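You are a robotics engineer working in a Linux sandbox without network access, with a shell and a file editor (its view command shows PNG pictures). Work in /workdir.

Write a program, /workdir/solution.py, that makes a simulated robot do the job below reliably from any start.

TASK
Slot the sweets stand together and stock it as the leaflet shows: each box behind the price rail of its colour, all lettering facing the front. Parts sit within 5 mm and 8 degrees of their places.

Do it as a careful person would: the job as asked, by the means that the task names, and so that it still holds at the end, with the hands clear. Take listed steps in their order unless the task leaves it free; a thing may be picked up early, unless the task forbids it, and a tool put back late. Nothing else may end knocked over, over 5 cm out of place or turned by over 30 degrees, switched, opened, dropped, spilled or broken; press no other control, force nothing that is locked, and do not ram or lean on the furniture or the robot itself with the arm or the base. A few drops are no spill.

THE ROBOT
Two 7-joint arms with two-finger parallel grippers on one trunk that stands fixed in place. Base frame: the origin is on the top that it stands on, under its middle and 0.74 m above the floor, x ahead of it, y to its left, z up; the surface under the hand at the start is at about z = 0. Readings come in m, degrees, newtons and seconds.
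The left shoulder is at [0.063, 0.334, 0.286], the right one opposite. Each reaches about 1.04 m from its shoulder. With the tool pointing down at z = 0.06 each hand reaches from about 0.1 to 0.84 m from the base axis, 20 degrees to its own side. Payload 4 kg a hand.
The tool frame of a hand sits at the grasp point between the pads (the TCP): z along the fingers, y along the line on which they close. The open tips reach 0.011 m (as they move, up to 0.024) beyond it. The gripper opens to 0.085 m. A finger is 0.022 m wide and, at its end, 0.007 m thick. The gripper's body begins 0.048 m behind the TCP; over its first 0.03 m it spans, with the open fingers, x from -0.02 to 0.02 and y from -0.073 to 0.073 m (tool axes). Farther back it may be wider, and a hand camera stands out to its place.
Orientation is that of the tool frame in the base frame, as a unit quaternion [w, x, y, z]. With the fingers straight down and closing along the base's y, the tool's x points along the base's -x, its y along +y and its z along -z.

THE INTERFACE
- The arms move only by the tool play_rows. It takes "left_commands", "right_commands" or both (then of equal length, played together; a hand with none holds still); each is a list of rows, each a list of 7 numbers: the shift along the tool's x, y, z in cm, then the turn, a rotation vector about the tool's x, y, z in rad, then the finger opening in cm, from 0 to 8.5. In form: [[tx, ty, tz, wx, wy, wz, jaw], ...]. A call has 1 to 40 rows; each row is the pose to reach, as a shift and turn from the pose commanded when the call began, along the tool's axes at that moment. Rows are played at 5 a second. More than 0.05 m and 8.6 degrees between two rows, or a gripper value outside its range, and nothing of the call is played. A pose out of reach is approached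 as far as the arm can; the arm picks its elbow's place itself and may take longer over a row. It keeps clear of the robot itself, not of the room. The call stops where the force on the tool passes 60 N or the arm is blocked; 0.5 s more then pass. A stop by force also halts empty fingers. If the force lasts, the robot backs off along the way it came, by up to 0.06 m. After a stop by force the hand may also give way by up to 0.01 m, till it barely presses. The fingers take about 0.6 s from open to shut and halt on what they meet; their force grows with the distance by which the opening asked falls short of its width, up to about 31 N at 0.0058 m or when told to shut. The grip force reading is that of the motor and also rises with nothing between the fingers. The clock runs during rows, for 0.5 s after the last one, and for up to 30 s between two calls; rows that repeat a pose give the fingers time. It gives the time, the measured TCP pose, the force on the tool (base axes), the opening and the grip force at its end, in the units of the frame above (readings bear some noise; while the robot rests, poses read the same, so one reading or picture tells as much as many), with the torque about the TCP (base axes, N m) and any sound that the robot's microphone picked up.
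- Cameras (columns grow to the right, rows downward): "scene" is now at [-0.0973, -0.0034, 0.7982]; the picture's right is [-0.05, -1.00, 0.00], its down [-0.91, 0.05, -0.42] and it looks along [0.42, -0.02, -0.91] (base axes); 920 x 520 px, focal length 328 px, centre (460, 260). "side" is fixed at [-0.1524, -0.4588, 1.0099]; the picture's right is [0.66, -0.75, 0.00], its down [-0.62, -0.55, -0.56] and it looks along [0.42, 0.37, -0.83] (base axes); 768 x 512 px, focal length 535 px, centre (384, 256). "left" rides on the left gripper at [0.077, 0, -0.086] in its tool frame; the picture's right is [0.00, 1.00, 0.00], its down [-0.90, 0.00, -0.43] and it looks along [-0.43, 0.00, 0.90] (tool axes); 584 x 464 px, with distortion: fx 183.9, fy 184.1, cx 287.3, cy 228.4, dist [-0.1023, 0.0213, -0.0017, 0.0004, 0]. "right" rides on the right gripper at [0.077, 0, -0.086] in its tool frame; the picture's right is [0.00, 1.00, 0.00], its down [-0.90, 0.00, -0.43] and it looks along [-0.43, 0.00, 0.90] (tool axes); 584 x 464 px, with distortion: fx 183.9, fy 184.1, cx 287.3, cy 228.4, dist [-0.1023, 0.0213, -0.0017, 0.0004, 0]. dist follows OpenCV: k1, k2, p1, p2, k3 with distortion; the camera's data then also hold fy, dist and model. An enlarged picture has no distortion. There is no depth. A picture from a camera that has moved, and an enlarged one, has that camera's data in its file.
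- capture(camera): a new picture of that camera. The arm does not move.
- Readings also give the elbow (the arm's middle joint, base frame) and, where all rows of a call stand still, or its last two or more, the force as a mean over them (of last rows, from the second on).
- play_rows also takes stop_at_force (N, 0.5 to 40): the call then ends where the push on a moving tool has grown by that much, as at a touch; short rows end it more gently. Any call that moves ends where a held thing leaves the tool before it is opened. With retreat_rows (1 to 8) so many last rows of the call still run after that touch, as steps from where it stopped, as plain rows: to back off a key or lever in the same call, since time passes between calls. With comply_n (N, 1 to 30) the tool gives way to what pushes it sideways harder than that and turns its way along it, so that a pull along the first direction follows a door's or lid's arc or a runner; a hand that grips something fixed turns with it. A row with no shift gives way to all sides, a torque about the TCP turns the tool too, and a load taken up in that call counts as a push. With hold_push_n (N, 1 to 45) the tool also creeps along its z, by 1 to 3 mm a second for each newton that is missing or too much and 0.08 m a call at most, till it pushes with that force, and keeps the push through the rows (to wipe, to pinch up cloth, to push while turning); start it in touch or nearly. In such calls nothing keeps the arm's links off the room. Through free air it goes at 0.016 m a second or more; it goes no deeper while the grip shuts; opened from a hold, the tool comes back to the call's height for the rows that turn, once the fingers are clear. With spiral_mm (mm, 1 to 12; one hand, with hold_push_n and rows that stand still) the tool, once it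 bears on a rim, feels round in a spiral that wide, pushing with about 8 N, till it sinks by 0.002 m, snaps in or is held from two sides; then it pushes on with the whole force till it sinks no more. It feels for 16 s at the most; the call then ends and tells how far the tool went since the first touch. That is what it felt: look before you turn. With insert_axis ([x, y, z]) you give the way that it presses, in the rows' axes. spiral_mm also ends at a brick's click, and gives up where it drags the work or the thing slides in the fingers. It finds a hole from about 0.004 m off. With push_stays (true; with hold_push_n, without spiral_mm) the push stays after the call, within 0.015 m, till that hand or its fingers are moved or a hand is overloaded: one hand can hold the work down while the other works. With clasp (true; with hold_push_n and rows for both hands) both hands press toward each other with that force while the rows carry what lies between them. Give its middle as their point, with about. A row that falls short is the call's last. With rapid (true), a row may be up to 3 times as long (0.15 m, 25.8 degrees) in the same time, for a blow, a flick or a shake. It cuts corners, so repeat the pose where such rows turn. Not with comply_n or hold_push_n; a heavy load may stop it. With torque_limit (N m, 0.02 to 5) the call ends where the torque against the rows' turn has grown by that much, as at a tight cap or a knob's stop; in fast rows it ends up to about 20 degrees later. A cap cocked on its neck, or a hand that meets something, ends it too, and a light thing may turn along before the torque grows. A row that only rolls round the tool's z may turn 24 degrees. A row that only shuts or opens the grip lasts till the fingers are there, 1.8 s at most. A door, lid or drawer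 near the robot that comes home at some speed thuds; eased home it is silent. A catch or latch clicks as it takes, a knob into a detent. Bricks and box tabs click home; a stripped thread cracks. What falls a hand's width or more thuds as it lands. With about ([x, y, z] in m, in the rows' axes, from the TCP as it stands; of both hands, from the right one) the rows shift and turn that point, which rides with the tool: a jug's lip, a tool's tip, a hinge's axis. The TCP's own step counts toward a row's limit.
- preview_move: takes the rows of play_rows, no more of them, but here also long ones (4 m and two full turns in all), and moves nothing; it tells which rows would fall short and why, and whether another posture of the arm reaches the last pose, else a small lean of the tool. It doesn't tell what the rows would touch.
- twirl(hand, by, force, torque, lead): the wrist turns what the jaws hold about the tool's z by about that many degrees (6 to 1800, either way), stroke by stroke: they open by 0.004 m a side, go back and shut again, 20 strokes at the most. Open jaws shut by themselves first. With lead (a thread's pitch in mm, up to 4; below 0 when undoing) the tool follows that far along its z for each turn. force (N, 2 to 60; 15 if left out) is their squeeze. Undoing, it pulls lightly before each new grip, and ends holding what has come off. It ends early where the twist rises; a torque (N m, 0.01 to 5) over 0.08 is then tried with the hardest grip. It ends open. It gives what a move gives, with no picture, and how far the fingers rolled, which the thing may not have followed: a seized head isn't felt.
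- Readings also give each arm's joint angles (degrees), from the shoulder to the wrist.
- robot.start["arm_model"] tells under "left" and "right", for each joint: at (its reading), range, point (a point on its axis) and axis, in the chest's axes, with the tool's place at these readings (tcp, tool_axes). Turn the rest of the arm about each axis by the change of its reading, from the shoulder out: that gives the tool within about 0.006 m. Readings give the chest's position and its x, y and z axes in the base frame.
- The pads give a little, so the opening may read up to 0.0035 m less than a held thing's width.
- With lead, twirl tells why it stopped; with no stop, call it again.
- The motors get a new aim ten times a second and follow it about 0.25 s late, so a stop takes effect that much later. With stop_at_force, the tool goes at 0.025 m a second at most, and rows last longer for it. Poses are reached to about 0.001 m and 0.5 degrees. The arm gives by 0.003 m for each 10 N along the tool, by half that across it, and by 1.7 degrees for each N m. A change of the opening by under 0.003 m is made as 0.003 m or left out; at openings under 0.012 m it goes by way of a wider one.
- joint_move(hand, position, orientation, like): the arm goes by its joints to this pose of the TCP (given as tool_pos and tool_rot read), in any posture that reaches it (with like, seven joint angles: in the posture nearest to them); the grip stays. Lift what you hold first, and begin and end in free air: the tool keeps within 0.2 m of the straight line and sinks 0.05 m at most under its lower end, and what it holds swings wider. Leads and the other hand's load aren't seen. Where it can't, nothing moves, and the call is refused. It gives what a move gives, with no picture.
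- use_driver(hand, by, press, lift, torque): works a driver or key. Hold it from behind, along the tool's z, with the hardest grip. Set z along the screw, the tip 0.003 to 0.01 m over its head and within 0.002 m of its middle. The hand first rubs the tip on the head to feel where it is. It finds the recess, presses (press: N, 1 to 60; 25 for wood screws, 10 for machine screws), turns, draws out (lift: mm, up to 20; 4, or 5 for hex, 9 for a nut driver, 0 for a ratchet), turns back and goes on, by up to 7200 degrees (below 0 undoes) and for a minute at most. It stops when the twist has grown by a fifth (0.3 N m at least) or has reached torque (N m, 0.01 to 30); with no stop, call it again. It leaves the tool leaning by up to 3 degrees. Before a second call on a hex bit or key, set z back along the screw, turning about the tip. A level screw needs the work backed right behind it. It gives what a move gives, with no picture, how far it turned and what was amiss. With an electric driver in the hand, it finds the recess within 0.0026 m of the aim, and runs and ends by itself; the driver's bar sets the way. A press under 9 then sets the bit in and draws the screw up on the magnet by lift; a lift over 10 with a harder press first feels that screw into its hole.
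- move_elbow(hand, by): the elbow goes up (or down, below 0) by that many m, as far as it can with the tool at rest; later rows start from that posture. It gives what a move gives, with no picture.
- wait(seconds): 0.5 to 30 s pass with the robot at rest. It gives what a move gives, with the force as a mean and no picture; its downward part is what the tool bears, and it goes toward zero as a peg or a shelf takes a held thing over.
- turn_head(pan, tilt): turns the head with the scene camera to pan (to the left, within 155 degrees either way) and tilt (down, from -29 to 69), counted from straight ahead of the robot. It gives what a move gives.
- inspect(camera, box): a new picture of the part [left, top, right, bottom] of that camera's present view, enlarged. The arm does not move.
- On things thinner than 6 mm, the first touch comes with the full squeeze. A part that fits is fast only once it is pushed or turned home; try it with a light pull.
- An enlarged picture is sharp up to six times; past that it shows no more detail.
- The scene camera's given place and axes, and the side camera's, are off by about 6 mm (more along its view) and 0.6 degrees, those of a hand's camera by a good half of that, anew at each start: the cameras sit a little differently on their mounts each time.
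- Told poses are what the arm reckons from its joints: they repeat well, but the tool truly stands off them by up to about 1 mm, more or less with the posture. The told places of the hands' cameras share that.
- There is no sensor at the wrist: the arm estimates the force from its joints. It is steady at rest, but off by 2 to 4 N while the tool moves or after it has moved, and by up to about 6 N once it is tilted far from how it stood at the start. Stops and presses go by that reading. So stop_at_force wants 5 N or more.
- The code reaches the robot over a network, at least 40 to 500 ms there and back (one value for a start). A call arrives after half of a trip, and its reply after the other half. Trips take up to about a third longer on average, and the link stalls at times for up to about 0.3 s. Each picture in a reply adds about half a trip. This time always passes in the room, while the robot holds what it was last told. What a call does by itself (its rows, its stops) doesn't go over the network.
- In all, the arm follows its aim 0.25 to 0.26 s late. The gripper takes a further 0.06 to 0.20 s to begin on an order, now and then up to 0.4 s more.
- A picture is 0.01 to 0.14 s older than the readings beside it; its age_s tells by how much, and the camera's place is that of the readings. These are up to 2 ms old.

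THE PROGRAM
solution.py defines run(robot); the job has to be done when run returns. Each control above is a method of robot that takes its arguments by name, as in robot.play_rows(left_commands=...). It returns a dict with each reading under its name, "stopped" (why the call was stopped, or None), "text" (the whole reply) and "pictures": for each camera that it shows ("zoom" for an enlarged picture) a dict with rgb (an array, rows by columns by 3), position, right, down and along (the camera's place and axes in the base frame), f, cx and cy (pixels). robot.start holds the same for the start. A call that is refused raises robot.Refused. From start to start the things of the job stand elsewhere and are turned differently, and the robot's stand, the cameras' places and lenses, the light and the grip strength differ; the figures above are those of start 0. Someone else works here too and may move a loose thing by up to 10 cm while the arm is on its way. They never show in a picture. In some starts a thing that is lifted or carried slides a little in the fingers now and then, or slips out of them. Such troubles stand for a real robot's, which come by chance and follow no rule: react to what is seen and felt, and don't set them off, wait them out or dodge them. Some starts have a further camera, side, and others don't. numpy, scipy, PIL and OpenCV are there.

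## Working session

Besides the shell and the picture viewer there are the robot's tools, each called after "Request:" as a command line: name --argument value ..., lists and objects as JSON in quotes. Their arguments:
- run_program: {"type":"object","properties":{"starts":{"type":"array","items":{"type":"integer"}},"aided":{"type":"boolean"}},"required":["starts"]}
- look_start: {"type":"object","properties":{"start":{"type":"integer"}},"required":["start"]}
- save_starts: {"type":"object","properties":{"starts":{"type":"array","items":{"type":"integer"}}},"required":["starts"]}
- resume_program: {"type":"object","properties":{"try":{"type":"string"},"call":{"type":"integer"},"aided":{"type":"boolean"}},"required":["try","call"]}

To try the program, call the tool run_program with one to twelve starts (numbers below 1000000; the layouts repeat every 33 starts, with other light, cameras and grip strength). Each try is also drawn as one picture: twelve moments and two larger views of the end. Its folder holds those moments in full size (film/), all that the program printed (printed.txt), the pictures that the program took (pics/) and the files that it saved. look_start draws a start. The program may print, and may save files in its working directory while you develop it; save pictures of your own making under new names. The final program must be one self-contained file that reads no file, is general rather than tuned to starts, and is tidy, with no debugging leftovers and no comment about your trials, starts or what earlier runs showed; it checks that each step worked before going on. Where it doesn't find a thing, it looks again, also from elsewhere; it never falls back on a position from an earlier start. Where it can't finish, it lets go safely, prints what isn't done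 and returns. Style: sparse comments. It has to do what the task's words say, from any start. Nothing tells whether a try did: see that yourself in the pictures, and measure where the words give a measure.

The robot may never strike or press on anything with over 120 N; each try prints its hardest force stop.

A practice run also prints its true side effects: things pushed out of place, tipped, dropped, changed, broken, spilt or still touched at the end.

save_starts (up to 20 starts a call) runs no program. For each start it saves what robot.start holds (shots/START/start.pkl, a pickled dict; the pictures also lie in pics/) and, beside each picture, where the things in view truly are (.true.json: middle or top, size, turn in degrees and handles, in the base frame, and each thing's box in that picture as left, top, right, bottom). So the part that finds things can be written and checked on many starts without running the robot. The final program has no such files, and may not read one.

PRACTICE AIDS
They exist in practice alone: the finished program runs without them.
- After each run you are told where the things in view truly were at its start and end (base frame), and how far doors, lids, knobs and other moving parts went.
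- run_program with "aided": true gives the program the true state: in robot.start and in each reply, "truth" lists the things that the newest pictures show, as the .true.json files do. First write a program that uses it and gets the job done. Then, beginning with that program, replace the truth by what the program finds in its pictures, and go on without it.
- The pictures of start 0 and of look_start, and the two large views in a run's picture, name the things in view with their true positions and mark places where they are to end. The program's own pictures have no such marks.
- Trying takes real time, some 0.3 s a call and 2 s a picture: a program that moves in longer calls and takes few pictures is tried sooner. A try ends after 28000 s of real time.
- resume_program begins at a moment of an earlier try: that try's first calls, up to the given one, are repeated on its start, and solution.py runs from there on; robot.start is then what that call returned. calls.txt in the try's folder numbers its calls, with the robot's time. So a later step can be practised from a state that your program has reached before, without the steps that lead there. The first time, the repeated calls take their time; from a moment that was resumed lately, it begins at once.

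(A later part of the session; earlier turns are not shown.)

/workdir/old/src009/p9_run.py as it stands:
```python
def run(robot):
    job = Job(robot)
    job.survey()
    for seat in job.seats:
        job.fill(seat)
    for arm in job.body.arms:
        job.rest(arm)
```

```bash
cd /workdir && cat src/p1_geom.py src/p3_robot.py
```

```text
"""Assembles and stocks the sweets stand. Lengths are in mm, angles in degrees, poses are 4x4 matrices."""
import itertools

import cv2
import numpy as np
from numpy.linalg import inv, norm
from scipy.spatial.transform import Rotation

HANDS = ('left', 'right')
X, Y, Z = np.eye(3)


# ---------------------------------------------------------------- geometry

def pose(p=(0, 0, 0), R=None):
    T = np.eye(4)
    T[:3, 3] = p
    if R is not None:
        T[:3, :3] = R
    return T


def shift(x=0., y=0., z=0.):
    return pose((x, y, z))


def turn(axis, angle):
    return pose(R=Rotation.from_rotvec(np.radians(angle) * np.asarray(axis, float)).as_matrix())


def twist(v):
    """Pose (or poses) from a shift and a rotation vector."""
    v = np.asarray(v, float)
    T = np.zeros(v.shape[:-1] + (4, 4))
    T[..., :3, :3] = Rotation.from_rotvec(np.radians(v[..., 3:])).as_matrix()
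    T[..., :3, 3] = v[..., :3]
    T[..., 3, 3] = 1
    return T


def untwist(T):
    return np.r_[T[:3, 3], np.degrees(Rotation.from_matrix(T[:3, :3]).as_rotvec())]


def apart(A, B):
    v = untwist(inv(A) @ B)
    return norm(v[:3]), norm(v[3:])


def apply(T, P):
    return np.asarray(P, float) @ T[:3, :3].T + T[:3, 3]


def unit(v):
    return v / np.maximum(norm(v, axis=-1, keepdims=True), 1e-9)


def heading(T):
    return np.degrees(np.arctan2(T[1, 0] - T[0, 1], T[0, 0] + T[1, 1]))


def flat(x, y, z, yaw):
    return shift(x, y, z) @ turn(Z, yaw)


def chain(a, b, n):
    """Spheres (x, y, z, radius) from a to b."""
    return np.linspace(np.asarray(a, float), np.asarray(b, float), n, axis=-2)


class Solid:
    """A set of oriented boxes."""

    def __init__(self, c, R, h):
        self.c, self.R, self.h = c, R, h

    @classmethod
    def of(cls, *spans):
        s = np.array(spans, float).reshape(-1, 3, 2)
        return cls(s.mean(2), np.tile(np.eye(3), (len(s), 1, 1)), abs(s[..., 1] - s[..., 0]) / 2)

    @classmethod
    def join(cls, solids):
        solids = [cls.of(), *solids]
        return cls(*(np.concatenate([getattr(s, k) for s in solids]) for k in 'cRh'))

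    def at(self, T):
        T = np.reshape(T, (-1, 1, 4, 4))
        c = (T[..., :3, :3] @ self.c[..., None])[..., 0] + T[..., :3, 3]
        return Solid(c.reshape(-1, 3), (T[..., :3, :3] @ self.R).reshape(-1, 3, 3), np.tile(self.h, (len(T), 1)))

    def grown(self, by):
        return Solid(self.c, self.R, np.maximum(self.h + by, .1))

    def corners(self):
        signs = np.array(list(itertools.product((-1, 1), repeat=3)))
        return (self.c[:, None] + (signs * self.h[:, None]) @ self.R.transpose(0, 2, 1)).reshape(-1, 3)

    def local(self, P):
        return (P[None] - self.c[:, None]) @ self.R

    def distance(self, P):
        """Signed distance of each point from each box."""
        q = abs(self.local(P)) - self.h[:, None]
        return norm(np.maximum(q, 0), axis=2) + np.minimum(q.max(2), 0)

    def gap_to_spheres(self, S):
        return (self.distance(S[:, :3]) - S[:, 3]).min(initial=np.inf)

    def gaps(self, other, enough=40.):
        """The gap to each of the other's boxes."""
        out = np.full(len(other.c), float(enough))
        j, i = np.nonzero(other.distance(self.c) - norm(self.h, axis=1) < enough)
        if len(i):
            A, B = self.R[i], other.R[j]
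            a, b = A.transpose(0, 2, 1), B.transpose(0, 2, 1)
            axes = np.concatenate([a, b, unit(np.cross(a[:, :, None], b[:, None]).reshape(-1, 9, 3))], 1)
            sep = (abs(axes @ (other.c[j] - self.c[i])[..., None]) - abs(axes @ A) @ self.h[i][..., None]
                   - abs(axes @ B) @ other.h[j][..., None])[..., 0]
            sep[norm(axes, axis=2) < .5] = -np.inf
            np.minimum.at(out, j, sep.max(1))
        return out

    def gap(self, other, enough=40.):
        return self.gaps(other, enough).min(initial=enough)

    def hides(self, eye, P):
        if len(P) > 2000:
            return np.concatenate([self.hides(eye, P[i:i + 2000]) for i in range(0, len(P), 2000)])
        o = self.local(eye[None])
        d = self.local(P) - o
        d = np.where(abs(d) < 1e-9, 1e-9, d)
        mid, half = -o / d, self.h[:, None] / abs(d)
        near, far = (mid - half).max(2), (mid + half).min(2)
        return ((near < far) & (near > 0) & (near < 1)).any(0)


def spheres_hide(S, eye, P):
    d = P - eye
    length = norm(d, axis=1)
    c = S[:, :3] - eye
    along = np.clip(c @ (d / length[:, None]).T, 0, length)
    return (((c ** 2).sum(1)[:, None] - along ** 2 < S[:, 3:] ** 2) & (along > 0)).any(0)


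def sphere_gaps(A, B):
    """The gap from the spheres A to each of the spheres B."""
    return (norm(A[:, None, :3] - B[:, :3], axis=2) - A[:, 3:] - B[:, 3]).min(0)


# ---------------------------------------------------------------- the parts
# Each part's frame is the stand's: x from the front to the back, z up, the origin in the middle of its foot.
# An edge is its two ends, the normals of its two faces and the widths of those faces.

BASE_TOP, SLOT_DEPTH, SIDE_Y = 22., 12., 98.
STEP_X, STEP_Z, TAB_HEIGHT = (-72., -12., 48.), (30., 66., 102.), 15.
POST_X, POST_TOP, HEADER_FOOT = 91., 200., 170.
SHELF_TOP, GROOVE_X, GROOVE_DEPTH = 12., -21.5, 8.
POCKET_X, POCKET_PITCH, POCKET_DEPTH = 5., 62., 6.
ROW_COLOURS = ('red', 'green', 'blue')


def edge(a, b, n1, n2, w1, w2):
    return np.r_[a, b, n1, n2, w1, w2]


def prism(outline, u, v, thickness):
    """Edges of a plate whose outline runs counter-clockwise in the u-v plane."""
    P = np.array(outline, float) @ [u, v]
    w = np.cross(u, v)
    d = np.roll(P, -1, 0) - P
    n, length, half = np.cross(unit(d), w), norm(d, axis=1), w * thickness / 2
    edges = []
    for i, p in enumerate(P):
        if length[i] > 5:
            edges += [edge(p + s * half, p + d[i] + s * half, n[i], s * w, thickness, 20) for s in (-1, 1)]
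        if np.cross(d[i - 1], d[i]) @ w > 0:
            edges.append(edge(p - half, p + half, n[i - 1], n[i], length[i - 1], length[i]))
    return edges


def block(x, y, z, rounded=0.):
    x, z = x / 2 - rounded, z - rounded
    return prism([(-x, rounded), (x, rounded), (x, z), (-x, z)], X, Z, y - 2 * rounded)


def rim(x0, x1, y0, y1, z, depth):
    """Edges round a recess in a top face; one without depth is a printed patch."""
    P = np.array([(x0, y0, z), (x1, y0, z), (x1, y1, z), (x0, y1, z)], float)
    return [edge(a, b, Z, np.cross(Z, unit(b - a)), 20, depth) for a, b in zip(P, np.roll(P, -1, 0))]


def side_outline():
    out = [(-102, 0), (102, 0), (102, POST_TOP), (96.8, POST_TOP), (94.3, 196), (94.3, 185), (87.7, 185),
           (87.7, 196), (85.2, POST_TOP), (80, POST_TOP), (80, STEP_Z[2])]
    for x, z, below in zip(STEP_X[::-1], STEP_Z[::-1], (STEP_Z[1], STEP_Z[0], None)):
        top = z + TAB_HEIGHT
        out += [(x + 8, z), (x + 8, top - 1.5), (x + 6.5, top), (x - 6.5, top), (x - 8, top - 1.5), (x - 8, z),
                (x - 30, z)] + ([(x - 30, below)] if below else [])
    return out


def header_outline():
    out = [(-115, 0)]
    for y in (-SIDE_Y, SIDE_Y):
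        out += [(y - 6.8, 0), (y - 4.8, 3), (y - 4.8, 15), (y + 4.8, 15), (y + 4.8, 3), (y + 6.8, 0)]
    return out + [(115, 0), (115, 62), (-115, 62)]


class Shape:
    def __init__(self, edges, *spans, creased=True):
        self.creased = creased
        self.solid = Solid.of(*spans)
        corners = self.solid.corners()
        self.size = np.ptp(corners, axis=0)
        self.centre = corners.min(0) + self.size / 2
        edges = np.array(edges)
        lengths = norm(edges[:, 3:6] - edges[:, :3], axis=1)
        counts = np.clip(np.round(1.4 * np.sqrt(lengths)), 3, 18).astype(int)
        t = np.concatenate([(np.arange(n) + 1) / (n + 1) for n in counts])[:, None]
        e = np.repeat(edges, counts, 0)
        self.points = e[:, :3] * (1 - t) + e[:, 3:6] * t
        self.along = unit(e[:, 3:6] - e[:, :3])
        self.normals = e[:, 6:12].reshape(-1, 2, 3)
        self.widths = e[:, 12:]
        self.index = np.repeat(np.arange(len(edges)), counts)  #D
        self.edges = edges  #D


SHAPES = {
    'base': Shape(block(224, 240, BASE_TOP) + rim(-110, -100, -85, 85, BASE_TOP, 0)
                  + [e for y in (-SIDE_Y, SIDE_Y) for e in rim(-102.7, 102.7, y - 4.6, y + 4.6, BASE_TOP, SLOT_DEPTH)],
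                  (-112, 112, -120, 120, 0, BASE_TOP)),
    'side': Shape(prism(side_outline(), X, Z, 8),
                  *[(x - 30, 102, -4, 4, 0, z) for x, z in zip(STEP_X, STEP_Z)],
                  *[(x - 8, x + 8, -4, 4, z, z + TAB_HEIGHT) for x, z in zip(STEP_X, STEP_Z)],
                  (80, 102, -4, 4, 102, 185), (80, 86, -4, 4, 185, POST_TOP), (96, 102, -4, 4, 185, POST_TOP)),
    'shelf': Shape(block(56, 220, SHELF_TOP) + rim(-24, -19, -85.7, 85.7, SHELF_TOP, GROOVE_DEPTH)
                   + [e for y in (-SIDE_Y, SIDE_Y) for e in rim(-8.7, 8.7, y - 4.75, y + 4.75, SHELF_TOP, SHELF_TOP)]
                   + [e for y in (-POCKET_PITCH, 0, POCKET_PITCH)
                      for e in rim(-11.15, 21.15, y - 21.15, y + 21.15, SHELF_TOP, POCKET_DEPTH)],
                   (-28, 28, -110, 110, 0, SHELF_TOP)),
    'header': Shape(prism(header_outline(), Y, Z, 5), (-2.5, 2.5, -115, 115, 15, 62), (-2.5, 2.5, -91, 91, 0, 15),
                    (-2.5, 2.5, -115, -105, 0, 15), (-2.5, 2.5, 105, 115, 0, 15)),
    'rail': Shape(block(4, 170, 26), (-2, 2, -85, 85, 0, 26)),
    'box': Shape(block(30, 40, 56, .45), (-15, 15, -20, 20, 0, 56), creased=False),
}


class Part:
    def __init__(self, kind, colour, T):
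        self.kind, self.colour, self.T = kind, colour, T
        self.shape = SHAPES[kind]
        self.seat = None

    def __str__(self):
        return f'{self.colour} {self.kind}'

    def solid(self):
        return self.shape.solid.at(self.T)

    def centre(self):
        return apply(self.T, self.shape.centre)


# ---------------------------------------------------------------- the robot's body

MAST = np.vstack([chain((0, 0, 5, 49), (0, 0, 55, 49), 3), chain((0, 0, 85, 38), (-8, 0, 120, 22), 3),
                  chain((-12, 0, 135, 22), (-155, 0, 740, 27), 26), [(-130, 0, 820, 90)]])
MAST_PLATE = Solid.of((-110, 68, -27, 27, 82, 113))


def tip_reach(width):
    """How far the fingertips stand beyond the tool's origin at this opening."""
    return np.interp(width, (24, 40, 56, 70, 85), (24, 22.5, 20, 16.5, 11))


def hand_solid(width):
    w, tip = width / 2, tip_reach(width)
    ky, kz = (np.interp(width, (0, 24, 40, 56, 85), v) for v in ((62, 66, 67.5, 68.5, 69), (-62, -69, -74, -79, -87)))
    spans = [(-19.5, 19.5, -25, 25, -70, -46), (-19.5, 19.5, -42, 42, -100, -62), (-38, 38, -38, 38, -170, -100),
             (-55, -31, -15, 15, -120, -83), (64, 100, -14, 14, -115, -83), (35, 70, -10, 10, -125, -100),
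             (35, 80, -47, 47, -170, -135)]
    links = []
    for s in (-1, 1):
        spans += [(-11, 11, s * w, s * (w + 7.5), tip - 8, tip), (-11, 11, s * w, s * (w + 13), tip - 40, tip - 6),
                  (-14, 14, s * w, s * (w + 30), tip - 54, tip - 40), (-14, 14, s * 20, s * (ky - 3), kz - 9, kz + 6)]
        for half, (y0, z0), (y1, z1) in ((14, (w + 25, tip - 48), (ky - 7, kz)), (19.5, (w + 8, tip - 50), (13, -63))):
            slant = turn(X, -s * np.degrees(np.arctan2(y1 - y0, z1 - z0)))
            bar = Solid.of((-half, half, -7, 7, -5, np.hypot(y1 - y0, z1 - z0) + 4))
            links.append(bar.at(shift(0, s * y0, z0) @ slant))
    return Solid.join([Solid.of(*spans), *links])


class Kinematics:
    def __init__(self, start, hand):
        model = start['arm_model'][hand]
        chest = pose(1000 * np.array(start['chest position']), np.array(start['chest axes']).T)
        self.zero = np.array(model['at'])
        self.limit = np.array(model['range'])
        self.points = apply(chest, 1000 * np.array(model['point']))
        self.axes = unit(np.array(model['axis']) @ chest[:3, :3].T)
        self.hats = np.array([np.cross(np.eye(3), a) for a in self.axes])
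        self.tool = chest @ pose(1000 * np.array(model['tcp']),
                                 Rotation.from_matrix(np.array(model['tool_axes']).T).as_matrix())

    def forward(self, q):
        """Tool poses, joint points and joint axes for rows of joint angles."""
        d = np.radians(np.atleast_2d(q) - self.zero)[..., None, None]
        steps = np.eye(3) + np.sin(d) * self.hats + (1 - np.cos(d)) * (self.hats @ self.hats)
        M = np.tile(np.eye(4), (len(d), 1, 1))
        P, A = np.empty((2, len(d), 7, 3))
        for i in range(7):
            P[:, i] = M[:, :3, :3] @ self.points[i] + M[:, :3, 3]
            A[:, i] = M[:, :3, :3] @ self.axes[i]
            M[:, :3, :3] = M[:, :3, :3] @ steps[:, i]
            M[:, :3, 3] = P[:, i] - M[:, :3, :3] @ self.points[i]
        return M @ self.tool, P, A

    def solve(self, T, q, keep_swivel=False, rounds=14):
        """Joint angles near q that reach T, and whether they do."""
        q = np.array(q, float, ndmin=2)
        for _ in range(rounds):
            now, P, A = self.forward(q)
            spin = Rotation.from_matrix(T[..., :3, :3] @ now[:, :3, :3].transpose(0, 2, 1)).as_rotvec()
            e = np.c_[T[..., :3, 3] - now[:, :3, 3], 300 * spin]
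            if abs(e).max() < .1:
                break
            J = np.concatenate([np.cross(A, now[:, None, :3, 3] - P), 300 * A], 2)
            if keep_swivel:
                J[:, 2] = 0
            step = (J @ np.linalg.solve(J.transpose(0, 2, 1) @ J + 30 * np.eye(6), e[..., None]))[..., 0]
            q += np.degrees(step * np.minimum(1, .6 / np.maximum(abs(step).max(1, keepdims=True), 1e-9)))
        return q, norm(e, axis=1) < .5

    def margin(self, q):
        """Degrees to the nearest joint limit or stretched-out elbow."""
        q = np.atleast_2d(q)
        return np.minimum(np.minimum(q - self.limit[:, 0], self.limit[:, 1] - q).min(1), q[:, 3] - 12)

    def postures(self, T):
        wrist = apply(T, (0, 0, -309)) - self.points[1]
        if not 245 < norm(wrist) < 730:
            return np.zeros((0, 7))
        swivels = np.array([0, -20, 20, -40, 40, -65, 65])
        q = np.tile([np.degrees(np.arctan2(wrist[1], wrist[0])) * np.sign(self.axes[0, 2]), 20, 0, 95, 0, 60, 0],
                    (len(swivels), 1))
        q[:, 2] = swivels
        now, _, A = self.forward(q)
        x = now[:, :3, 0]
        q[:, 6] = np.degrees(np.arctan2((np.cross(x, T[:3, 0]) * A[:, 6]).sum(1), x @ T[:3, 0]))
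        q, ok = self.solve(T, q, keep_swivel=True)
        q = (q[ok] + 180) % 360 - 180
        return q[self.margin(q) > 3]

    def spheres(self, q):
        """The column, the upper arm, the forearm and the wrist as spheres, for each row of q."""
        P = self.forward(q)[1]

        def at(i, r):
            return np.c_[P[:, i], np.full(len(P), r)]
        foot = at(0, 48) * (1, 1, 0, 1)
        return np.concatenate([chain(foot, at(0, 48), 5), chain(at(0, 50), at(1, 64), 4), chain(at(1, 54), at(3, 54), 10),
                               chain(at(3, 52), at(5, 46), 8), chain(at(5, 48), at(6, 44), 5)], 1)
# ---------------------------------------------------------------- the robot

class Setback(Exception):
    """A step went wrong, and may be tried anew."""


class Refusal(Setback):
    """The robot did not take an order."""


class Dropped(Setback):
    def __init__(self, arm, part):
        super().__init__(f'the {part} slipped out of the {arm.name} hand')
        self.arm, self.part = arm, part


class Arm:
    def __init__(self, start, name):
        self.name, self.kin = name, Kinematics(start, name)
        self.read(start)
        self.aim, self.jaw = self.T, min(85., self.width)
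        self.held = self.grip = self.grasp = self.held_width = None

    def read(self, reply):
        w, x, y, z = reply[f'{self.name}_tool_rot']
        self.T = pose(1000 * np.array(reply[f'{self.name}_tool_pos']), Rotation.from_quat((x, y, z, w)).as_matrix())
        self.q = np.array(reply[f'{self.name}_joint angles'])
        self.width = 1000 * reply[f'{self.name}_grip_width']
        self.force = np.array(reply[f'{self.name}_ft_force'])

    def hand(self):
        return hand_solid(self.width).at(self.T)

    def rest(self, lean=25):
        """A posture that keeps the arm up and out of the way."""
        return np.array([0, -lean, 0, 45 + lean, 0, 105, 90 * np.sign(self.q[6] or 1)])


class Body:
    def __init__(self, robot):
        self.robot = robot
        start = robot.start
        self.arms = [Arm(start, name) for name in HANDS]
        self.cameras = {name: Camera(start['pictures'][name]) for name in ('scene', *HANDS)}
        self.head = told_pose(start['pictures']['scene'])
        self.mounts = {a.name: inv(a.T) @ told_pose(start['pictures'][a.name]) for a in self.arms}

    def other(self, arm):
        return self.arms[arm is self.arms[0]]

    def call(self, name, **arguments):
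        try:
            reply = getattr(self.robot, name)(**arguments)
        except self.robot.Refused as refusal:
            raise Refusal(f'{name} was refused: {refusal}')
        if 'left_tool_pos' in reply:
            for arm in self.arms:
                arm.read(reply)
                if arm.held:
                    arm.held.T = arm.T @ arm.grip
        return reply

    def rows(self, arm, poses, jaw):
        steps = [untwist(inv(arm.aim) @ T) for T in poses]
        return {f'{arm.name}_commands': [[*map(float, v[:3] / 10), *map(float, np.radians(v[3:])), float(jaw) / 10]
                                         for v in steps]}

    def line(self, A, B, step):
        v = untwist(inv(A) @ B)
        tilt = norm(v[3:5])
        n = int(np.ceil(max(1, norm(v[:3]) / step, norm(v[3:]) / (20 if tilt < .01 and norm(v[:3]) < .01 else 8))))
        return list(A @ twist(np.outer(np.arange(1, n + 1) / n, v)))

    def play(self, arm, poses, jaw=None, **options):
        """Moves through the poses; tells whether it got to the last."""
        jaw = arm.jaw if jaw is None else jaw
        for i in range(0, len(poses), 40):
            batch, before = poses[i:i + 40], arm.aim
            reply = self.call('play_rows', **self.rows(arm, batch, jaw), **options)
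            arm.aim, arm.jaw = batch[-1], jaw
            short = reply['stopped'] or apart(arm.T, arm.aim)[0] > 8
            if short:
                path = [T for A, B in zip([before] + batch, batch) for T in self.line(A, B, .3)]
                arm.aim = min(path, key=lambda T: sum(apart(T, arm.T)))
            off, turned = apart(arm.T, arm.aim)
            if (off > 1.8 or turned > 1) and norm(arm.force) < 8:
                note('    resync', untwist(inv(arm.aim) @ arm.T))  #D
                arm.aim = arm.T
            self.check_hold(arm, reply)
            if short:
                return False
        return True

    def check_hold(self, arm, reply):
        if arm.held and arm.width < arm.held_width - 1.8:
            part, arm.held = arm.held, None
            raise Dropped(arm, part)

    def move(self, arm, T, step=40., **options):
        return self.play(arm, self.line(arm.aim, T, step), **options)

    def reaches(self, arm, T):
        reply = self.call('preview_move', **self.rows(arm, self.line(arm.aim, T, 30), arm.jaw))
        return not reply.get(f'{arm.name} hand would fall short')

    def set_jaw(self, arm, jaw):
        self.play(arm, [arm.aim], jaw=jaw)

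    def swing(self, arm, q):
        T = arm.kin.forward(q)[0][0]
        x, y, z, w = Rotation.from_matrix(T[:3, :3]).as_quat()
        reply = self.call('joint_move', hand=arm.name, position=[float(v) / 1000 for v in T[:3, 3]],
                          orientation=[float(v) for v in (w, x, y, z)], like=[float(v) for v in q])
        arrived = not reply['stopped'] and apart(arm.T, T)[0] < 8
        arm.aim = T if arrived else arm.T
        self.check_hold(arm, reply)
        if not arrived:
            raise Setback(f'the {arm.name} arm was stopped on its way')

    def face_table(self):
        self.call('turn_head', pan=0, tilt=66)
        self.head = told_pose(self.call('capture', camera='scene')['pictures']['scene'])

    def blockers(self):
        return (Solid.join([MAST_PLATE] + [arm.hand() for arm in self.arms]),
                np.vstack([MAST[:-4]] + [arm.kin.spheres(arm.q)[0] for arm in self.arms]))

    def camera_pose(self, name):
        return self.head if name == 'scene' else self.arms[HANDS.index(name)].T @ self.mounts[name]

    def look(self, name, P):
        """An enlarged picture of the points P."""
        camera = self.cameras[name]
        box = camera.frame(apply(inv(self.camera_pose(name) @ camera.offset), P))
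        picture = self.call('inspect', camera=name, box=box)['pictures']['zoom']
        if name in HANDS:
            arm = self.arms[HANDS.index(name)]
            arm.T = pose(arm.T[:3, 3], (told_pose(picture) @ inv(self.mounts[name]))[:3, :3])
            if arm.held:
                arm.held.T = arm.T @ arm.grip
        return View(picture, camera, *self.blockers())
```

```bash
cd /workdir && cat src/p2_vision.py src/dev.py src/p9_run.py
```

```text
# ---------------------------------------------------------------- vision

TONES = {
    'yellow': lambda r, g, b: (np.minimum(r, g) - 1.6 * b) / .6,
    'red': lambda r, g, b: (r - 1.2 * np.maximum(g, b) - 1.2 * abs(g - b)) / .7,
    'green': lambda r, g, b: (g - 1.07 * np.maximum(r, b)) / .3,
    'blue': lambda r, g, b: (b - 1.1 * np.maximum(r, g)) / .5,
    'tan': lambda r, g, b: np.minimum(r - 1.1 * b, np.minimum(5 * (b - .28 * r), 6 * (g - .58 * r))) / .45,
    'white': lambda r, g, b: np.log(np.minimum(np.minimum(r, g), b) + .15) / .55 + 3,
}
RANDOM = np.random.default_rng(0)


def sample(image, uv):
    shape = uv.shape[:-1]
    uv = uv.reshape(-1, shape[-1], 2).astype(np.float32)
    out = cv2.remap(image, uv, None, cv2.INTER_LINEAR, borderMode=cv2.BORDER_REPLICATE)
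    return out.reshape(shape + image.shape[2:])


def told_pose(picture):
    axes = np.array([picture['right'], picture['down'], picture['along']]).T
    return pose(1000 * np.array(picture['position']), Rotation.from_matrix(axes).as_matrix())


class Camera:
    def __init__(self, picture):
        self.lens = {k: v for k, v in picture.items() if k != 'rgb'}
        self.size = picture['rgb'].shape[1::-1]
        self.offset = np.eye(4)
        rgb = picture['rgb'][::4, ::4].reshape(-1, 3).astype(float)
        rgb = rgb[(rgb.min(1) > 50) & (rgb.max(1) < 240)]
        self.gains = np.ones(3)
        for spread in (.3, .15):
            even = rgb * self.gains
            grey = rgb[np.ptp(even, axis=1) < spread * even.max(1)]
            if len(grey) > 100:
                self.gains = 1 / np.median(grey / grey.mean(1, keepdims=True), 0)

    def frame(self, local):
        """The box in the camera's own picture round points given in its frame."""
        lens = self.lens
        xy = np.clip(local[:, :2] / np.maximum(local[:, 2:], 20), -1.7, 1.7)
        k, r2 = lens.get('dist', (0, 0)), np.minimum((xy ** 2).sum(1, keepdims=True), 4)
        uv = xy * (1 + k[0] * r2 + k[1] * r2 ** 2) * lens['f'] + (lens['cx'], lens['cy'])
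        size = np.array(self.size)
        lo = np.clip(uv.min(0) - 6, 0, size - 60)
        hi = np.clip(uv.max(0) + 6, lo + 58, size - 1)
        return [int(v) for v in (*lo, *hi)]


class View:
    """An undistorted picture, with the robot's body as it stood then."""

    def __init__(self, picture, camera, hands, arms):
        self.told = told_pose(picture)
        self.T = self.told @ camera.offset
        self.f, self.middle = picture['f'], np.array([picture['cx'], picture['cy']])
        self.size = np.array(picture['rgb'].shape[1::-1])
        self.hands, self.arms = hands.grown(1.5), arms
        rgb = (picture['rgb'] * camera.gains).astype(np.float32)
        level = np.clip(np.percentile(rgb[::4, ::4].max(2), 60), 70, 130)
        self.rgb = cv2.GaussianBlur(rgb / np.float32(level), (0, 0), .8)
        self.cache, self.gradients = {}, {}

    @property
    def eye(self):
        return self.T[:3, 3]

    def local(self, P):
        return (P - self.eye) @ self.T[:3, :3]

    def project(self, P):
        c = self.local(P)
        return c[..., :2] / np.maximum(c[..., 2:], 1) * self.f + self.middle

    def contains(self, uv, border=3):
        return ((uv > border) & (uv < self.size - 1 - border)).all(-1)

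    def scale(self, p):
        """Pixels to a mm at the point p."""
        return self.f / max(self.local(p)[2], 30)

    def shows(self, P, scenery):
        ok = self.contains(self.project(P)) & (self.local(P)[:, 2] > 30)
        near = P[ok] + .6 * unit(self.eye - P[ok])
        ok[ok] = ~(Solid.join([self.hands, scenery]).hides(self.eye, near) | spheres_hide(self.arms, self.eye, near))
        return ok

    def tone(self, colour):
        if colour not in self.cache:
            self.cache[colour] = np.maximum(TONES[colour](*self.rgb.transpose(2, 0, 1)), 0)
        return self.cache[colour]

    def slopes(self, colour, blur):
        blur = 2 ** (round(2 * np.log2(np.clip(blur, .7, 8))) / 2)
        if (colour, blur) not in self.gradients:
            if len(self.gradients) > 5:
                del self.gradients[next(iter(self.gradients))]
            soft = cv2.GaussianBlur(self.tone(colour), (0, 0), blur)
            self.gradients[colour, blur] = np.dstack(np.gradient(soft)[::-1]) * np.float32(2.5 * np.hypot(blur, 1.2))
        return self.gradients[colour, blur]

    def open_mask(self, scenery=None):
        """Where neither the robot nor the given scenery is in the picture."""
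        if 'open' not in self.cache:
            u, v = np.meshgrid(*(np.arange(2.5, n, 6) for n in self.size))
            rays = np.c_[(np.c_[u.ravel(), v.ravel()] - self.middle) / self.f, np.ones(u.size)]
            far = 3000 * rays @ self.T[:3, :3].T
            self.cache['open'] = far, u.shape, (self.hands.hides(self.eye, self.eye + far)
                                                | spheres_hide(self.arms, self.eye, self.eye + far))
        far, shape, hidden = self.cache['open']
        if scenery is not None:
            hidden = hidden | scenery.hides(self.eye, self.eye + far)
        return cv2.resize(np.float32(~hidden.reshape(shape)), tuple(map(int, self.size)))

    def from_above(self, image, z, area, step):
        """The image laid on the level z; rows run along x and columns along y."""
        x, y = np.meshgrid(np.arange(area[0], area[1], step), np.arange(area[2], area[3], step), indexing='ij')
        uv = self.project(np.dstack([x, y, np.full(x.shape, z)]))
        return sample(image, uv) * self.contains(uv, 0)


class Outline:
    """Points on the edges that a view should show of a part; normals point to the side with more of its colour."""

    def __init__(self, view, part, scenery):
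        shape, R = part.shape, part.T[:3, :3]
        P, normals = apply(part.T, shape.points), shape.normals @ R.T
        facing = (normals * unit(view.eye - P)[:, None]).sum(2)
        printed = shape.widths[:, 1] == 0
        seen = (facing * np.maximum(shape.widths, .1) * view.scale(part.centre()) > 1.2)
        seen[printed, 1] = False
        up = normals[..., 2]
        crease = seen.all(1)
        wide = (facing * shape.widths).min(1) * view.scale(part.centre()) > 3
        owner = np.where(crease, up.argmax(1), seen.argmax(1))
        use = seen.any(1) & (~crease | (wide & (abs(up[:, 0] - up[:, 1]) > .5) & shape.creased))
        use[use] = view.shows(P[use], Solid.join([scenery, part.solid().grown(-.25)]))
        self.view, self.part, self.points = view, part, shape.points[use]
        self.index = shape.index[use]  #D
        P, inward = P[use], -normals[use, 1 - owner[use]]
        uv = view.project(P)
        t = unit(view.project(P + shape.along[use] @ R.T) - uv)
        n = t[:, ::-1] * (1, -1)
        self.normals = n * np.sign(((view.project(P + inward) - uv) * n).sum(1))[:, None]
        self.crease = crease[use]
        self.weights = np.where(self.crease, .4, 1.)

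    def world(self):
        return apply(self.part.T, self.points)

    def score(self, moves, blur):
        """How well the picture's edges agree after each of these moves of the part."""
        if not len(self.points):
            return np.zeros(len(moves))
        every = len(self.points) // 160 + 1
        P = self.world()[::every] @ moves[:, :3, :3].transpose(0, 2, 1) + moves[:, None, :3, 3]
        slopes = self.view.slopes(self.part.colour, blur * self.view.scale(self.part.centre()))
        rise = (sample(slopes, self.view.project(P)) * self.normals[::every]).sum(2)
        rise = np.where(self.crease[::every], np.maximum(rise, -.5 * rise), rise)
        return np.tanh(2.5 * rise) @ self.weights[::every] * every

    def match(self, reach):
        """The distance in pixels from each point to the nearest fitting edge, and how clear that edge is."""
        view = self.view
        reach = max(1.5, reach * view.scale(self.part.centre()))
        steps = np.arange(-np.ceil(reach) - 2, np.ceil(reach) + 2.1, .5)
        line = view.project(self.world())[:, None] + self.normals[:, None] * steps[:, None]
        rgb, tone = sample(view.rgb, line), sample(view.tone(self.part.colour), line)
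        change = norm(rgb[:, 3:-1] - rgb[:, 1:-3], axis=2)
        rise = np.tanh(5 * (tone[:, 4:] - tone[:, :-4]))[:, 1:-1]
        rise[self.crease] = np.maximum(rise, -.5 * rise)[self.crease]
        a, b, c = change[:, :-2], change[:, 1:-1], change[:, 2:]
        steps = steps[3:-3]
        clear = (b >= a) * (b > c) * np.maximum(rise, 0)
        i, k = np.arange(len(line)), (clear * np.sqrt(b) * np.exp(-(steps / reach) ** 2)).argmax(1)
        a, b, c = a[i, k], b[i, k], c[i, k]
        return steps[k] + .25 * np.clip((a - c) / np.minimum(a - 2 * b + c, -1e-6), -2, 2), clear[i, k]

    def support(self):
        """The weight of the points that lie on an edge, and of all of them."""
        if not len(self.points):
            return 0., 0.
        off, clear = self.match(1.)
        near = abs(off) < max(1., .8 * self.view.scale(self.part.centre()))
        return float(self.weights @ (near * np.clip(3 * clear - .3, 0, 1))), float(self.weights.sum())


class Freedom:
    """A small unknown move, shared by parts or by views, with its likely size along and about the pivot's axes."""

    def __init__(self, members, sigma, pivot=None):
        self.members, self.sigma, self.v = members, np.array(sigma, float), np.zeros(6)
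        self.pivots = [m.T if pivot is None else pivot for m in members]

    @classmethod
    def of(cls, part, sigma):
        return cls([part], sigma, part.T @ shift(*part.shape.centre))

    def moves(self, v, i=0):
        return self.pivots[i] @ twist(v) @ inv(self.pivots[i])

    def take(self, v):
        for i, member in enumerate(self.members):
            member.T = self.moves(v, i) @ member.T
        self.v += v


def search(outlines, freedom, spread, blurs=(2., 1.2, .7)):
    """Moves the freedom's parts to where their edges agree best within the spread."""
    spread = np.array(spread, float)
    best = np.zeros((1, 6))
    for i, blur in enumerate(blurs):
        if i == 0:
            v = RANDOM.uniform(-1, 1, (3000, 6)) * spread * RANDOM.choice([.4, 1, 1], (3000, 1))
        else:
            v = best[RANDOM.integers(len(best), size=900)] + RANDOM.normal(size=(900, 6)) * spread * .2 / i ** 1.5
        v = np.vstack([best, v])
        score = sum(o.score(freedom.moves(v), blur) for o in outlines)
        score *= 1 - .03 * ((v / np.maximum(spread, 1e-3)) ** 2).sum(1)
        best = v[np.argsort(-score)[:10]]
    freedom.take(best[0])


def refine(outlines, freedoms, reaches=(2., 1.2, .8)):
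    """Robust least squares of the freedoms on the edges found."""
    outlines = [o for o in outlines if len(o.points)]
    prior = 1 / np.maximum(np.concatenate([f.sigma for f in freedoms]), 1e-3) ** 2
    for reach in reaches if outlines else ():
        rows, offs, clears, sigmas, scales = [], [], [], [], []
        for o in outlines:
            view, P = o.view, o.world()
            c = view.local(P)
            pull = np.c_[o.normals, -(o.normals * c[:, :2]).sum(1) / c[:, 2]] * view.f / c[:, 2:] @ view.T[:3, :3].T
            J = np.zeros((len(P), len(freedoms), 6))
            for k, freedom in enumerate(freedoms):
                for member, F in zip(freedom.members, freedom.pivots):
                    if member is o.part or member is view:
                        row = np.c_[pull @ F[:3, :3], np.radians(np.cross(P - F[:3, 3], pull)) @ F[:3, :3]]
                        J[:, k] += -row if member is view else row
            off, clear = o.match(reach)
            rows.append(J.reshape(len(P), -1))
            offs.append(off)
            clears.append(clear * o.weights)
            sigmas.append(np.hypot(.5, .25 * view.f / c[:, 2]))
            scales.append(np.maximum(.5, .4 * reach * view.f / c[:, 2]))
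        J, off, clear, sigma, scale = map(np.concatenate, (rows, offs, clears, sigmas, scales))
        sofar, step = np.concatenate([f.v for f in freedoms]), np.zeros(len(prior))
        for _ in range(6):
            w = clear / sigma ** 2 / (1 + ((off - J @ step) / scale) ** 2) ** 1.5
            step = np.linalg.solve(J.T * w @ J + np.diag(prior), J.T @ (w * off) - prior * sofar)
        for freedom, v in zip(freedoms, step.reshape(-1, 6)):
            freedom.take(v)


def agreement(outlines):
    """The share of the outline that lies on edges, and the amount."""
    on, whole = np.sum([o.support() for o in outlines], 0)
    return on / max(whole, 1), on


def locate(part, view, scenery, spread, sigma=None):
    """Fits a part that is within the spread of where it is thought to be."""
    freedom = Freedom.of(part, spread if sigma is None else sigma)
    search([Outline(view, part, scenery)], freedom, spread)
    for reaches in ((2., 1.4), (1., .8)):
        refine([Outline(view, part, scenery)], [freedom], reaches)
    return agreement([Outline(view, part, scenery)])


def oblong(length, width, yaw, step):
    n = int(np.hypot(length, width) / 2 / step) + 2
    x, y = np.mgrid[-n:n + 1, -n:n + 1] * step
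    c, s = np.cos(np.radians(yaw)), np.sin(np.radians(yaw))
    return abs(c * x + s * y) - width / 2, abs(c * y - s * x) - length / 2


# Levels at which the colour must show, then the footprint along y and x, and the foot's height.
FOOTPRINTS = {'base': ((22,), 240, 224, 0), 'shelf': ((18,), 220, 56, 8), 'header': ((66,), 230, 5, 6),
              'rail': ((34,), 170, 5, 10), 'box': ((6, 28, 50), 26, 26, 0)}


def guesses(view, kind, colour, area, ignored, count):
    """Rough poses at which the view shows the part's footprint in its colour."""
    levels, length, width, foot = FOOTPRINTS[kind]
    step = 4. if kind == 'base' else 3.
    tone, clear = view.tone(colour), view.open_mask(ignored)
    seen = view.from_above(clear, levels[-1], area, step) > .9
    if not seen.any():
        return []
    if colour == 'white':
        tone = tone - np.percentile(view.from_above(tone, 0, area, step)[seen], 40)
        mask = np.clip(1.6 * tone - .3, 0, 1)
    else:
        size = int(7 * view.f / view.eye[2]) | 1
        mask = cv2.morphologyEx(np.clip(4 * tone - .4, 0, 1), cv2.MORPH_CLOSE, np.ones((size, size)))
    cover = np.float32(np.min([view.from_above(mask, z, area, step) for z in levels], 0) * seen)
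    yaws = (0,) if kind == 'box' else np.arange(-45, 45, 3.) if kind == 'base' else np.arange(-90, 90, 4.)
    best, best_yaw = np.full(cover.shape, -9., np.float32), np.zeros(cover.shape)
    for yaw in yaws:
        across, along = oblong(length, width, yaw, step)
        out = np.maximum(across, along)
        inside = np.clip(.5 - out / step, 0, 1)
        ring = (along > 3) & (along < 30) & (across < 0) if width < 10 else (out > 3) & (out < 12)
        kernel = inside / inside.sum() - (0 if kind == 'box' else .8) * ring / ring.sum()
        if width < 10:
            behind = (across > 4) & (across < 10) & (along < 0)
            kernel -= .5 * behind / behind.sum()
        score = cv2.filter2D(cover, -1, np.float32(kernel), borderType=cv2.BORDER_CONSTANT)
        best_yaw[score > best] = yaw
        best = np.maximum(best, score)
    found = []
    x, y = np.mgrid[:best.shape[0], :best.shape[1]] * step + np.array(area[::2])[:, None, None]
    while len(found) < count and best.max() > .25:
        i = np.unravel_index(best.argmax(), best.shape)
        T = flat(x[i], y[i], foot, best_yaw[i])
        found.append(T)
        u, v = (x - x[i]) * T[0, 0] + (y - y[i]) * T[1, 0], (y - y[i]) * T[0, 0] - (x - x[i]) * T[1, 0]
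        best[(abs(u) < max(25, .9 * width)) & (abs(v) < max(25, .6 * length))] = -9
    return found


def settle(kind, colour, T, view, scenery):
    """Fits a part to a rough pose; gives the part, the share of its outline that is found, and the amount."""
    if kind == 'box':
        starts, spread = [T @ turn(Z, a) for a in range(0, 180, 12)], (12, 12, 0, 0, 0, 7)
    elif kind in ('shelf', 'base'):
        starts, spread = [T @ turn(Z, a) for a in range(0, 360, 180 if kind == 'shelf' else 90)], (9, 14, 0, 0, 0, 4)
    else:
        starts, spread = [T], (9, 14, 0, 0, 0, 4)
    parts = [Part(kind, colour, start) for start in starts]
    if kind == 'box':
        moves = RANDOM.uniform(-1, 1, (250, 6)) * spread

        def promise(part):
            outline = Outline(view, part, scenery)
            return outline.score(Freedom.of(part, spread).moves(moves), 2.).max() / (outline.weights.sum() + 10)
        parts = sorted(parts, key=promise)[-3:]
    results = []
    for part in parts:
        result = locate(part, view, scenery, spread, np.add(spread, (0, 0, 1, .15, .15, 0)))
        if kind == 'shelf':
            result = locate(part, view, scenery, (4, 4, 6, 5, 14, 1.5))
        if kind == 'base':
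            result = locate(part, view, scenery, (9, 9, 14, .4, .4, 1), (9, 9, 14, 1.5, 1.5, 2))
        results.append((part, *result))
    return max(results, key=lambda r: r[1] * r[2])


def detect(view, kind, colour, area, scenery, ignored, count):
    return [settle(kind, colour, T, view, scenery) for T in guesses(view, kind, colour, area, ignored, count)]
import pickle, time, traceback, sys, base64, zlib, io
np.set_printoptions(suppress=True, precision=2, linewidth=220)
_LOG = open('log.txt', 'w'); _N = [0, 0, 0.]; _T0 = time.time()
def note(*a):
    print('[%d %.0fs %.0fs]' % (_N[0], _N[2], time.time() - _T0), *a, file=_LOG, flush=True)
def keep(tag, view, parts, info=None, job=None):
    im = np.clip(view.rgb[..., ::-1] * 105, 0, 255).astype(np.uint8)
    for p in parts:
        o = Outline(view, p, job.scenery(p) if job else Solid.of())
        if not len(o.points): continue
        off, clear = o.match(1.); near = (abs(off) < max(1., .7 * view.scale(p.centre()))) & (clear > .25)
        for uv, k in zip(view.project(o.world()), near):
            cv2.circle(im, tuple(np.int32(uv * 16)), 16, (255, 255, 0) if k else (255, 0, 255), -1, cv2.LINE_AA, 4)
    _N[1] += 1
    cv2.imwrite('k%03d_%03d_%s.jpg' % (_N[1], _N[0], tag.replace(' ', '_')), im)
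    if isinstance(info, list) and info and isinstance(info[0], tuple) and isinstance(info[0][0], Part): info = [np.round(r[1:], 2) for r in info]
    note('keep', _N[1], tag, np.round(info, 2) if isinstance(info, tuple) else info)
class _Rec:
    def __init__(s, robot):
        s.r = robot; s.start = robot.start; s.Refused = robot.Refused; s.f = open('replies.pkl', 'wb'); s.dump('start', {}, s.start)
    def dump(s, name, k, r):
        r = dict(r)
        if 'pictures' in r: r['pictures'] = {c: {a: b for a, b in p.items() if a != 'rgb'} for c, p in r['pictures'].items()}
        pickle.dump((name, k, r), s.f); s.f.flush()
    def __getattr__(s, name):
        def f(**k):
            try: r = getattr(s.r, name)(**k)
            except s.Refused as e:
                note('REFUSED', name, e); s.dump(name, k, {'refused': str(e)}); raise
            _N[0] += 1; _N[2] = r.get('t', _N[2]); s.dump(name, k, r)
            if r.get('stopped'): note('  stop:', name, r['stopped'][:150])
            t = r.get('text', '')
            if 'sound' in t or 'heard' in t: note('  text:', [l for l in t.splitlines() if 'sound' in l or 'heard' in l])
            return r
        return f
_run = run
def run(robot):
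    try: _run(_Rec(robot))
    except BaseException:
        note(traceback.format_exc()); print(traceback.format_exc()[-600:])
    note('end'); print('sim %.0f s, real %.0f s, cpu %.0f' % (_N[2], time.time() - _T0, time.process_time()))
def run(robot):
    job = Job(robot)
    job.survey()
    for seat in job.seats:
        if not seat.part:
            job.fill(seat)
    for arm in job.body.arms:
        job.rest(arm)
```

```bash
cd /workdir && cat src/p4_plan.py
```

```text
# ---------------------------------------------------------------- planning

HOVER = 60.
TILTS = ((0, 0.), (15, 2.), (-15, 2.), (30, 5.), (-30, 5.), (45, 10.), (-45, 10.))


def along_y(offsets, heights):
    return [((0, y, z), abs(y) / 12 + 2 * i) for y in offsets for i, z in enumerate(heights)]


# For each kind: the closing axis, the width there, openings to come with, the one to leave with, fingertip spots.
HOLDS = {
    'side': [(Y, 8, (24,), 22, [((34, 0, 78), 0), ((29, 0, 76), 1), ((40, 0, 80), 1), ((-12, 0, 46), 8)], 0)],
    'shelf': [(X, 56, (70, 64), 66, along_y((0, 18, -18, 36, -36, 54, -54, 70, -70), (2.5, 6.)), 0)],
    'header': [(X, 5, (22,), 18, along_y((0, 30, -30, 60, -60), (38,)), 0)],
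    'rail': [(X, 4, (20, 14), 13, along_y((0, 20, -20, 40, -40, 60, -60, 72, -72), (12,)), 0)],
    'box': [(Y, 40, (54, 47), 48, along_y((0,), (34, 42)), 0), (X, 30, (44, 37), 37, along_y((0,), (36, 44)), 6)],
}


class Grasp:
    """A pose of the tool in a part's frame."""

    def __init__(self, G, width, openings, release, cost):
        self.G, self.width, self.openings, self.release, self.cost = G, width, openings, release, cost


def grasps(kind):
    out = []
    for axis, width, openings, release, spots, extra in HOLDS[kind]:
        for (spot, price), (tilt, toll), sign in itertools.product(spots, TILTS, (1, -1)):
            R = np.array([np.cross(sign * axis, -Z), sign * axis, -Z]).T
            lift = 9 * np.sin(np.radians(abs(tilt))) if kind in ('shelf', 'rail') else 0
            G = shift(*spot) @ shift(z=lift) @ turn(axis, tilt) @ pose(R=R) @ shift(z=-tip_reach(width))
            out.append(Grasp(G, width, openings, release, extra + price + toll))
    return sorted(out, key=lambda g: g.cost)


GRASPS = {kind: grasps(kind) for kind in HOLDS}


class Room:
    """What an arm has to keep clear of."""

    def __init__(self, solid, spheres, clutter, right_limit):
        self.solid, self.spheres, self.clutter, self.right_limit = solid, spheres, clutter, right_limit

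    def hand_gap(self, hand, enough=8.):
        gap = min(hand.gap(self.solid, enough), hand.gap_to_spheres(self.spheres) - 8, hand.corners()[:, 2].min() + 3)
        near = self.clutter[norm(self.clutter[:, :2] - hand.c[:, :2].mean(0), axis=1) < 150]
        return min(gap, hand.distance(near).min(initial=np.inf))

    def arm_gaps(self, arm, q):
        S = arm.kin.spheres(q)
        moving, outer = S[:, 10:].reshape(-1, 4), S[:, 22:].reshape(-1, 4)
        return np.r_[(self.solid.distance(moving[:, :3]) - moving[:, 3]).min(1), sphere_gaps(moving, self.spheres),
                     sphere_gaps(outer, S[0, :9]), (moving[:, 1:3] - moving[:, 3:]).min(0) - (self.right_limit, 0)]


def own_gap(arm, q, hand):
    return hand.gap_to_spheres(arm.kin.spheres(q)[0, :9])


def stances(arm, room, T, up, width):
    """Postures that hover over the tool pose T and can come straight down to it, with their costs."""
    if not 245 < norm(apply(T, (0, 0, -309)) - arm.kin.points[1]) < 728:
        return []
    high = arm.kin.postures(pose(HOVER * up) @ T)
    if not len(high) or own_gap(arm, high[0], hand_solid(width).at([T, pose(HOVER * up) @ T])) < 14:
        return []
    low, ok = arm.kin.solve(T, high)
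    margin = np.minimum(arm.kin.margin(high), arm.kin.margin(low))
    out = []
    for a, b, spare in zip(high[ok], low[ok], margin[ok]):
        gap = room.arm_gaps(arm, [a, b]).min() if spare > 4 else 0
        if gap > 12:
            out.append((max(0, 22 - spare) / 2 + abs(a[2]) / 25 + max(0, 45 - gap) / 6 + max(0, 18 - abs(b[5])) / 3, a))
    return out


def travel(a, b):
    return abs(a - b).max() / 50


class Plan:
    def __init__(self, cost, part, arm, grasp, opening, pick, goal, lean, place):
        self.part, self.final, self.rest = part, True, None
        self.cost, self.arm, self.grasp, self.opening, self.pick = cost, arm, grasp, opening, pick
        self.goal, self.lean, self.place = goal, lean, place


def crowding(gap):
    return 1.5 * max(0, 6 - gap)


def pick_gap(room, part, grasp, opening):
    T = part.T @ grasp.G
    up = upward(part)
    way = [pose(h * up) @ T for h in (0, 25, HOVER)]
    hand = hand_solid(opening).at(way)
    if hand.gap(part.solid(), 3.) < 2.9:
        return 0
    return room.hand_gap(Solid.join([hand, hand_solid(grasp.width).at(T)]))


def place_gap(room, T, grasp):
    way = [shift(z=h) @ T for h in (0, 25, HOVER)]
    return room.hand_gap(Solid.join([hand_solid(grasp.release).at(way), hand_solid(grasp.width).at(T)]))


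def upward(part):
    R = part.T[:3, :3]
    i = abs(R[2]).argmax()
    return R[:, i] * np.sign(R[2, i])


def best_place(arm, room, goals, grasp, G, q):
    """The cheapest of the goals for a part that is held so, as cost, goal, lean and posture."""
    options = []
    for goal, leans in goals:
        for lean in leans:
            T = goal @ turn(Y, -lean) @ G
            gap = place_gap(room, T, grasp)
            if gap > 2.5:
                blind = 6 * (T[0, 0] > .3)
                options += [(crowding(gap) + blind + cost + min(travel(a, b) + c for c, a in q), goal, lean, b)
                            for cost, b in stances(arm, room, T, Z, grasp.release)]
                break
    return min(options, key=lambda o: o[0], default=None)


def best_plan(part, goals, rooms, tolls, banned=()):
    """The cheapest way for one of the arms to take the part to one of the goals."""
    best, found = None, 0
    for grasp in GRASPS[part.kind]:
        if best and (grasp.cost + 2 > best.cost or found > 8):
            break
        for arm, room in rooms.items():
            T = part.T @ grasp.G
            if (arm, grasp) in banned or not 245 < norm(apply(T, (0, 0, -309)) - arm.kin.points[1]) < 728:
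                continue
            gap, opening = max((min(pick_gap(room, part, grasp, w), 6) - 1.5 * i, w)
                               for i, w in enumerate(grasp.openings))
            if gap < (2. if opening == grasp.openings[0] else .5):
                continue
            picks = [(c + travel(arm.q, q) / 2, q) for c, q in stances(arm, room, T, upward(part), opening)]
            place = best_place(arm, room, goals, grasp, grasp.G, picks) if picks else None
            if place:
                found += 1
                cost = grasp.cost + crowding(gap) + place[0] + tolls[arm]
                if not best or cost < best.cost:
                    pick = min(picks, key=lambda p: p[0] + travel(p[1], place[3]))[1]
                    best = Plan(cost, part, arm, grasp, opening, pick, *place[1:])
    return best


def sweep_gaps(arm, room, q):
    """The least gap to each obstacle over the postures."""
    T = arm.kin.forward(q)[0]
    load = [hand_solid(max(arm.width, arm.jaw))] + ([arm.held.shape.solid.at(arm.grip)] if arm.held else [])
    hand = Solid.join(load).at(T)
    return np.r_[hand.gaps(room.solid, 30.), hand.distance(room.spheres[:, :3]).min(0) - room.spheres[:, 3] - 5,
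                 hand.corners()[:, 1:].min(0) - (room.right_limit, 12), own_gap(arm, q[0], hand), room.arm_gaps(arm, q)]


def free_swing(arm, room, a, b, least=8.):
    """Whether the swing keeps well off each obstacle, or at any rate as far as its ends do."""
    q = np.linspace(a, b, int(abs(a - b).max() / 2.5) + 2)
    ends = sweep_gaps(arm, room, q[[0, -1]])
    return ends.min() >= least and (sweep_gaps(arm, room, q) >= np.minimum(22, ends - 2)).all()


def legs(arm, a, b):
    """The swing from a to b, cut so that the tool keeps near a straight line on each leg."""
    P = arm.kin.forward(np.linspace(a, b, 13))[0][:, :3, 3]
    stray = norm(P - np.linspace(P[0], P[-1], 13), axis=1).max()
    if stray < 140 and P[:, 2].min() > min(P[0, 2], P[-1, 2]) - 30:
        return [b]
    return legs(arm, a, (a + b) / 2) + legs(arm, (a + b) / 2, b)


def glide(arm, room, postures):
    """Rows that follow the swing as far as the arm is fit for them, and whether they will do in place of it."""
    stops = [arm.q, *postures]
    q = np.vstack([np.linspace(a, b, int(abs(a - b).max() * 2) + 2) for a, b in zip(stops, stops[1:])])
    T = arm.kin.forward(q)[0]
    turns = Rotation.from_matrix(T[:-1, :3, :3].transpose(0, 2, 1) @ T[1:, :3, :3]).magnitude()
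    done = np.cumsum(np.r_[0, np.maximum(norm(np.diff(T[:, :3, 3], axis=0), axis=1) / 40, np.degrees(turns) / 7.2)])
    n = int(np.ceil(done[-1]))
    picks = np.searchsorted(done, done[-1] * (np.arange(n) + .5) / n).tolist() + [len(q) - 1]
    way = [arm.q]
    for i in picks:
        nearest, ok = arm.kin.solve(T[i], way[-1])
        if not ok[0] or arm.kin.margin(nearest)[0] < 4 or room.arm_gaps(arm, nearest).min() < 8:
            return list(T[picks[:len(way) - 1]]), False
        way.append(nearest[0])
    way = np.array(way)
    return list(T[picks]), (abs(way[-1] - q[-1]).max() < 22 and arm.kin.margin(way).min() > 12
                            and abs(np.diff(way, axis=0)).max() < 16 and room.arm_gaps(arm, way).min() > 35)


def route(arm, room, goal):
    """How far to rise first, the postures to swing through, and how far to sink at the end."""
    def raised(q):
        out, T = [(0, q)], arm.kin.forward(q)[0][0]
        for h in (50, 100, 160, 230, 300):
            higher, ok = arm.kin.solve(shift(z=h) @ T, out[-1][1])
            pair = np.linspace(out[-1][1], higher[0], 4)
            if not ok[0] or arm.kin.margin(higher)[0] < 5 or \
                    (sweep_gaps(arm, room, pair) < np.minimum(8, sweep_gaps(arm, room, pair[:1]) - 1.5)).any():
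                break
            out.append((h, higher[0]))
        return out

    if free_swing(arm, room, arm.q, goal):
        return 0, legs(arm, arm.q, goal), 0
    pairs = sorted(itertools.product(raised(arm.q), raised(goal)), key=lambda p: p[0][0] + p[1][0])
    for least in (8., -np.inf):
        for (rise, a), (sink, b) in pairs:
            if free_swing(arm, room, a, b, least):
                return rise, legs(arm, a, b), sink
    for attempt in range(300):
        (rise, a), (sink, b) = pairs[-1 - RANDOM.integers(min(len(pairs), 8))]
        mix = RANDOM.uniform(size=7)
        via = (a * mix + b * (1 - mix) + RANDOM.uniform(size=7) * (0, -30, 0, -25, 0, 25, 0)
               + RANDOM.normal(size=7) * attempt / 12)
        if arm.kin.margin(via)[0] > 5 and sweep_gaps(arm, room, via[None]).min() > 25 \
                and free_swing(arm, room, a, via, -np.inf) and free_swing(arm, room, via, b, -np.inf):
            return rise, legs(arm, a, via) + legs(arm, via, b), sink
    raise Setback(f'no free way for the {arm.name} arm')
```

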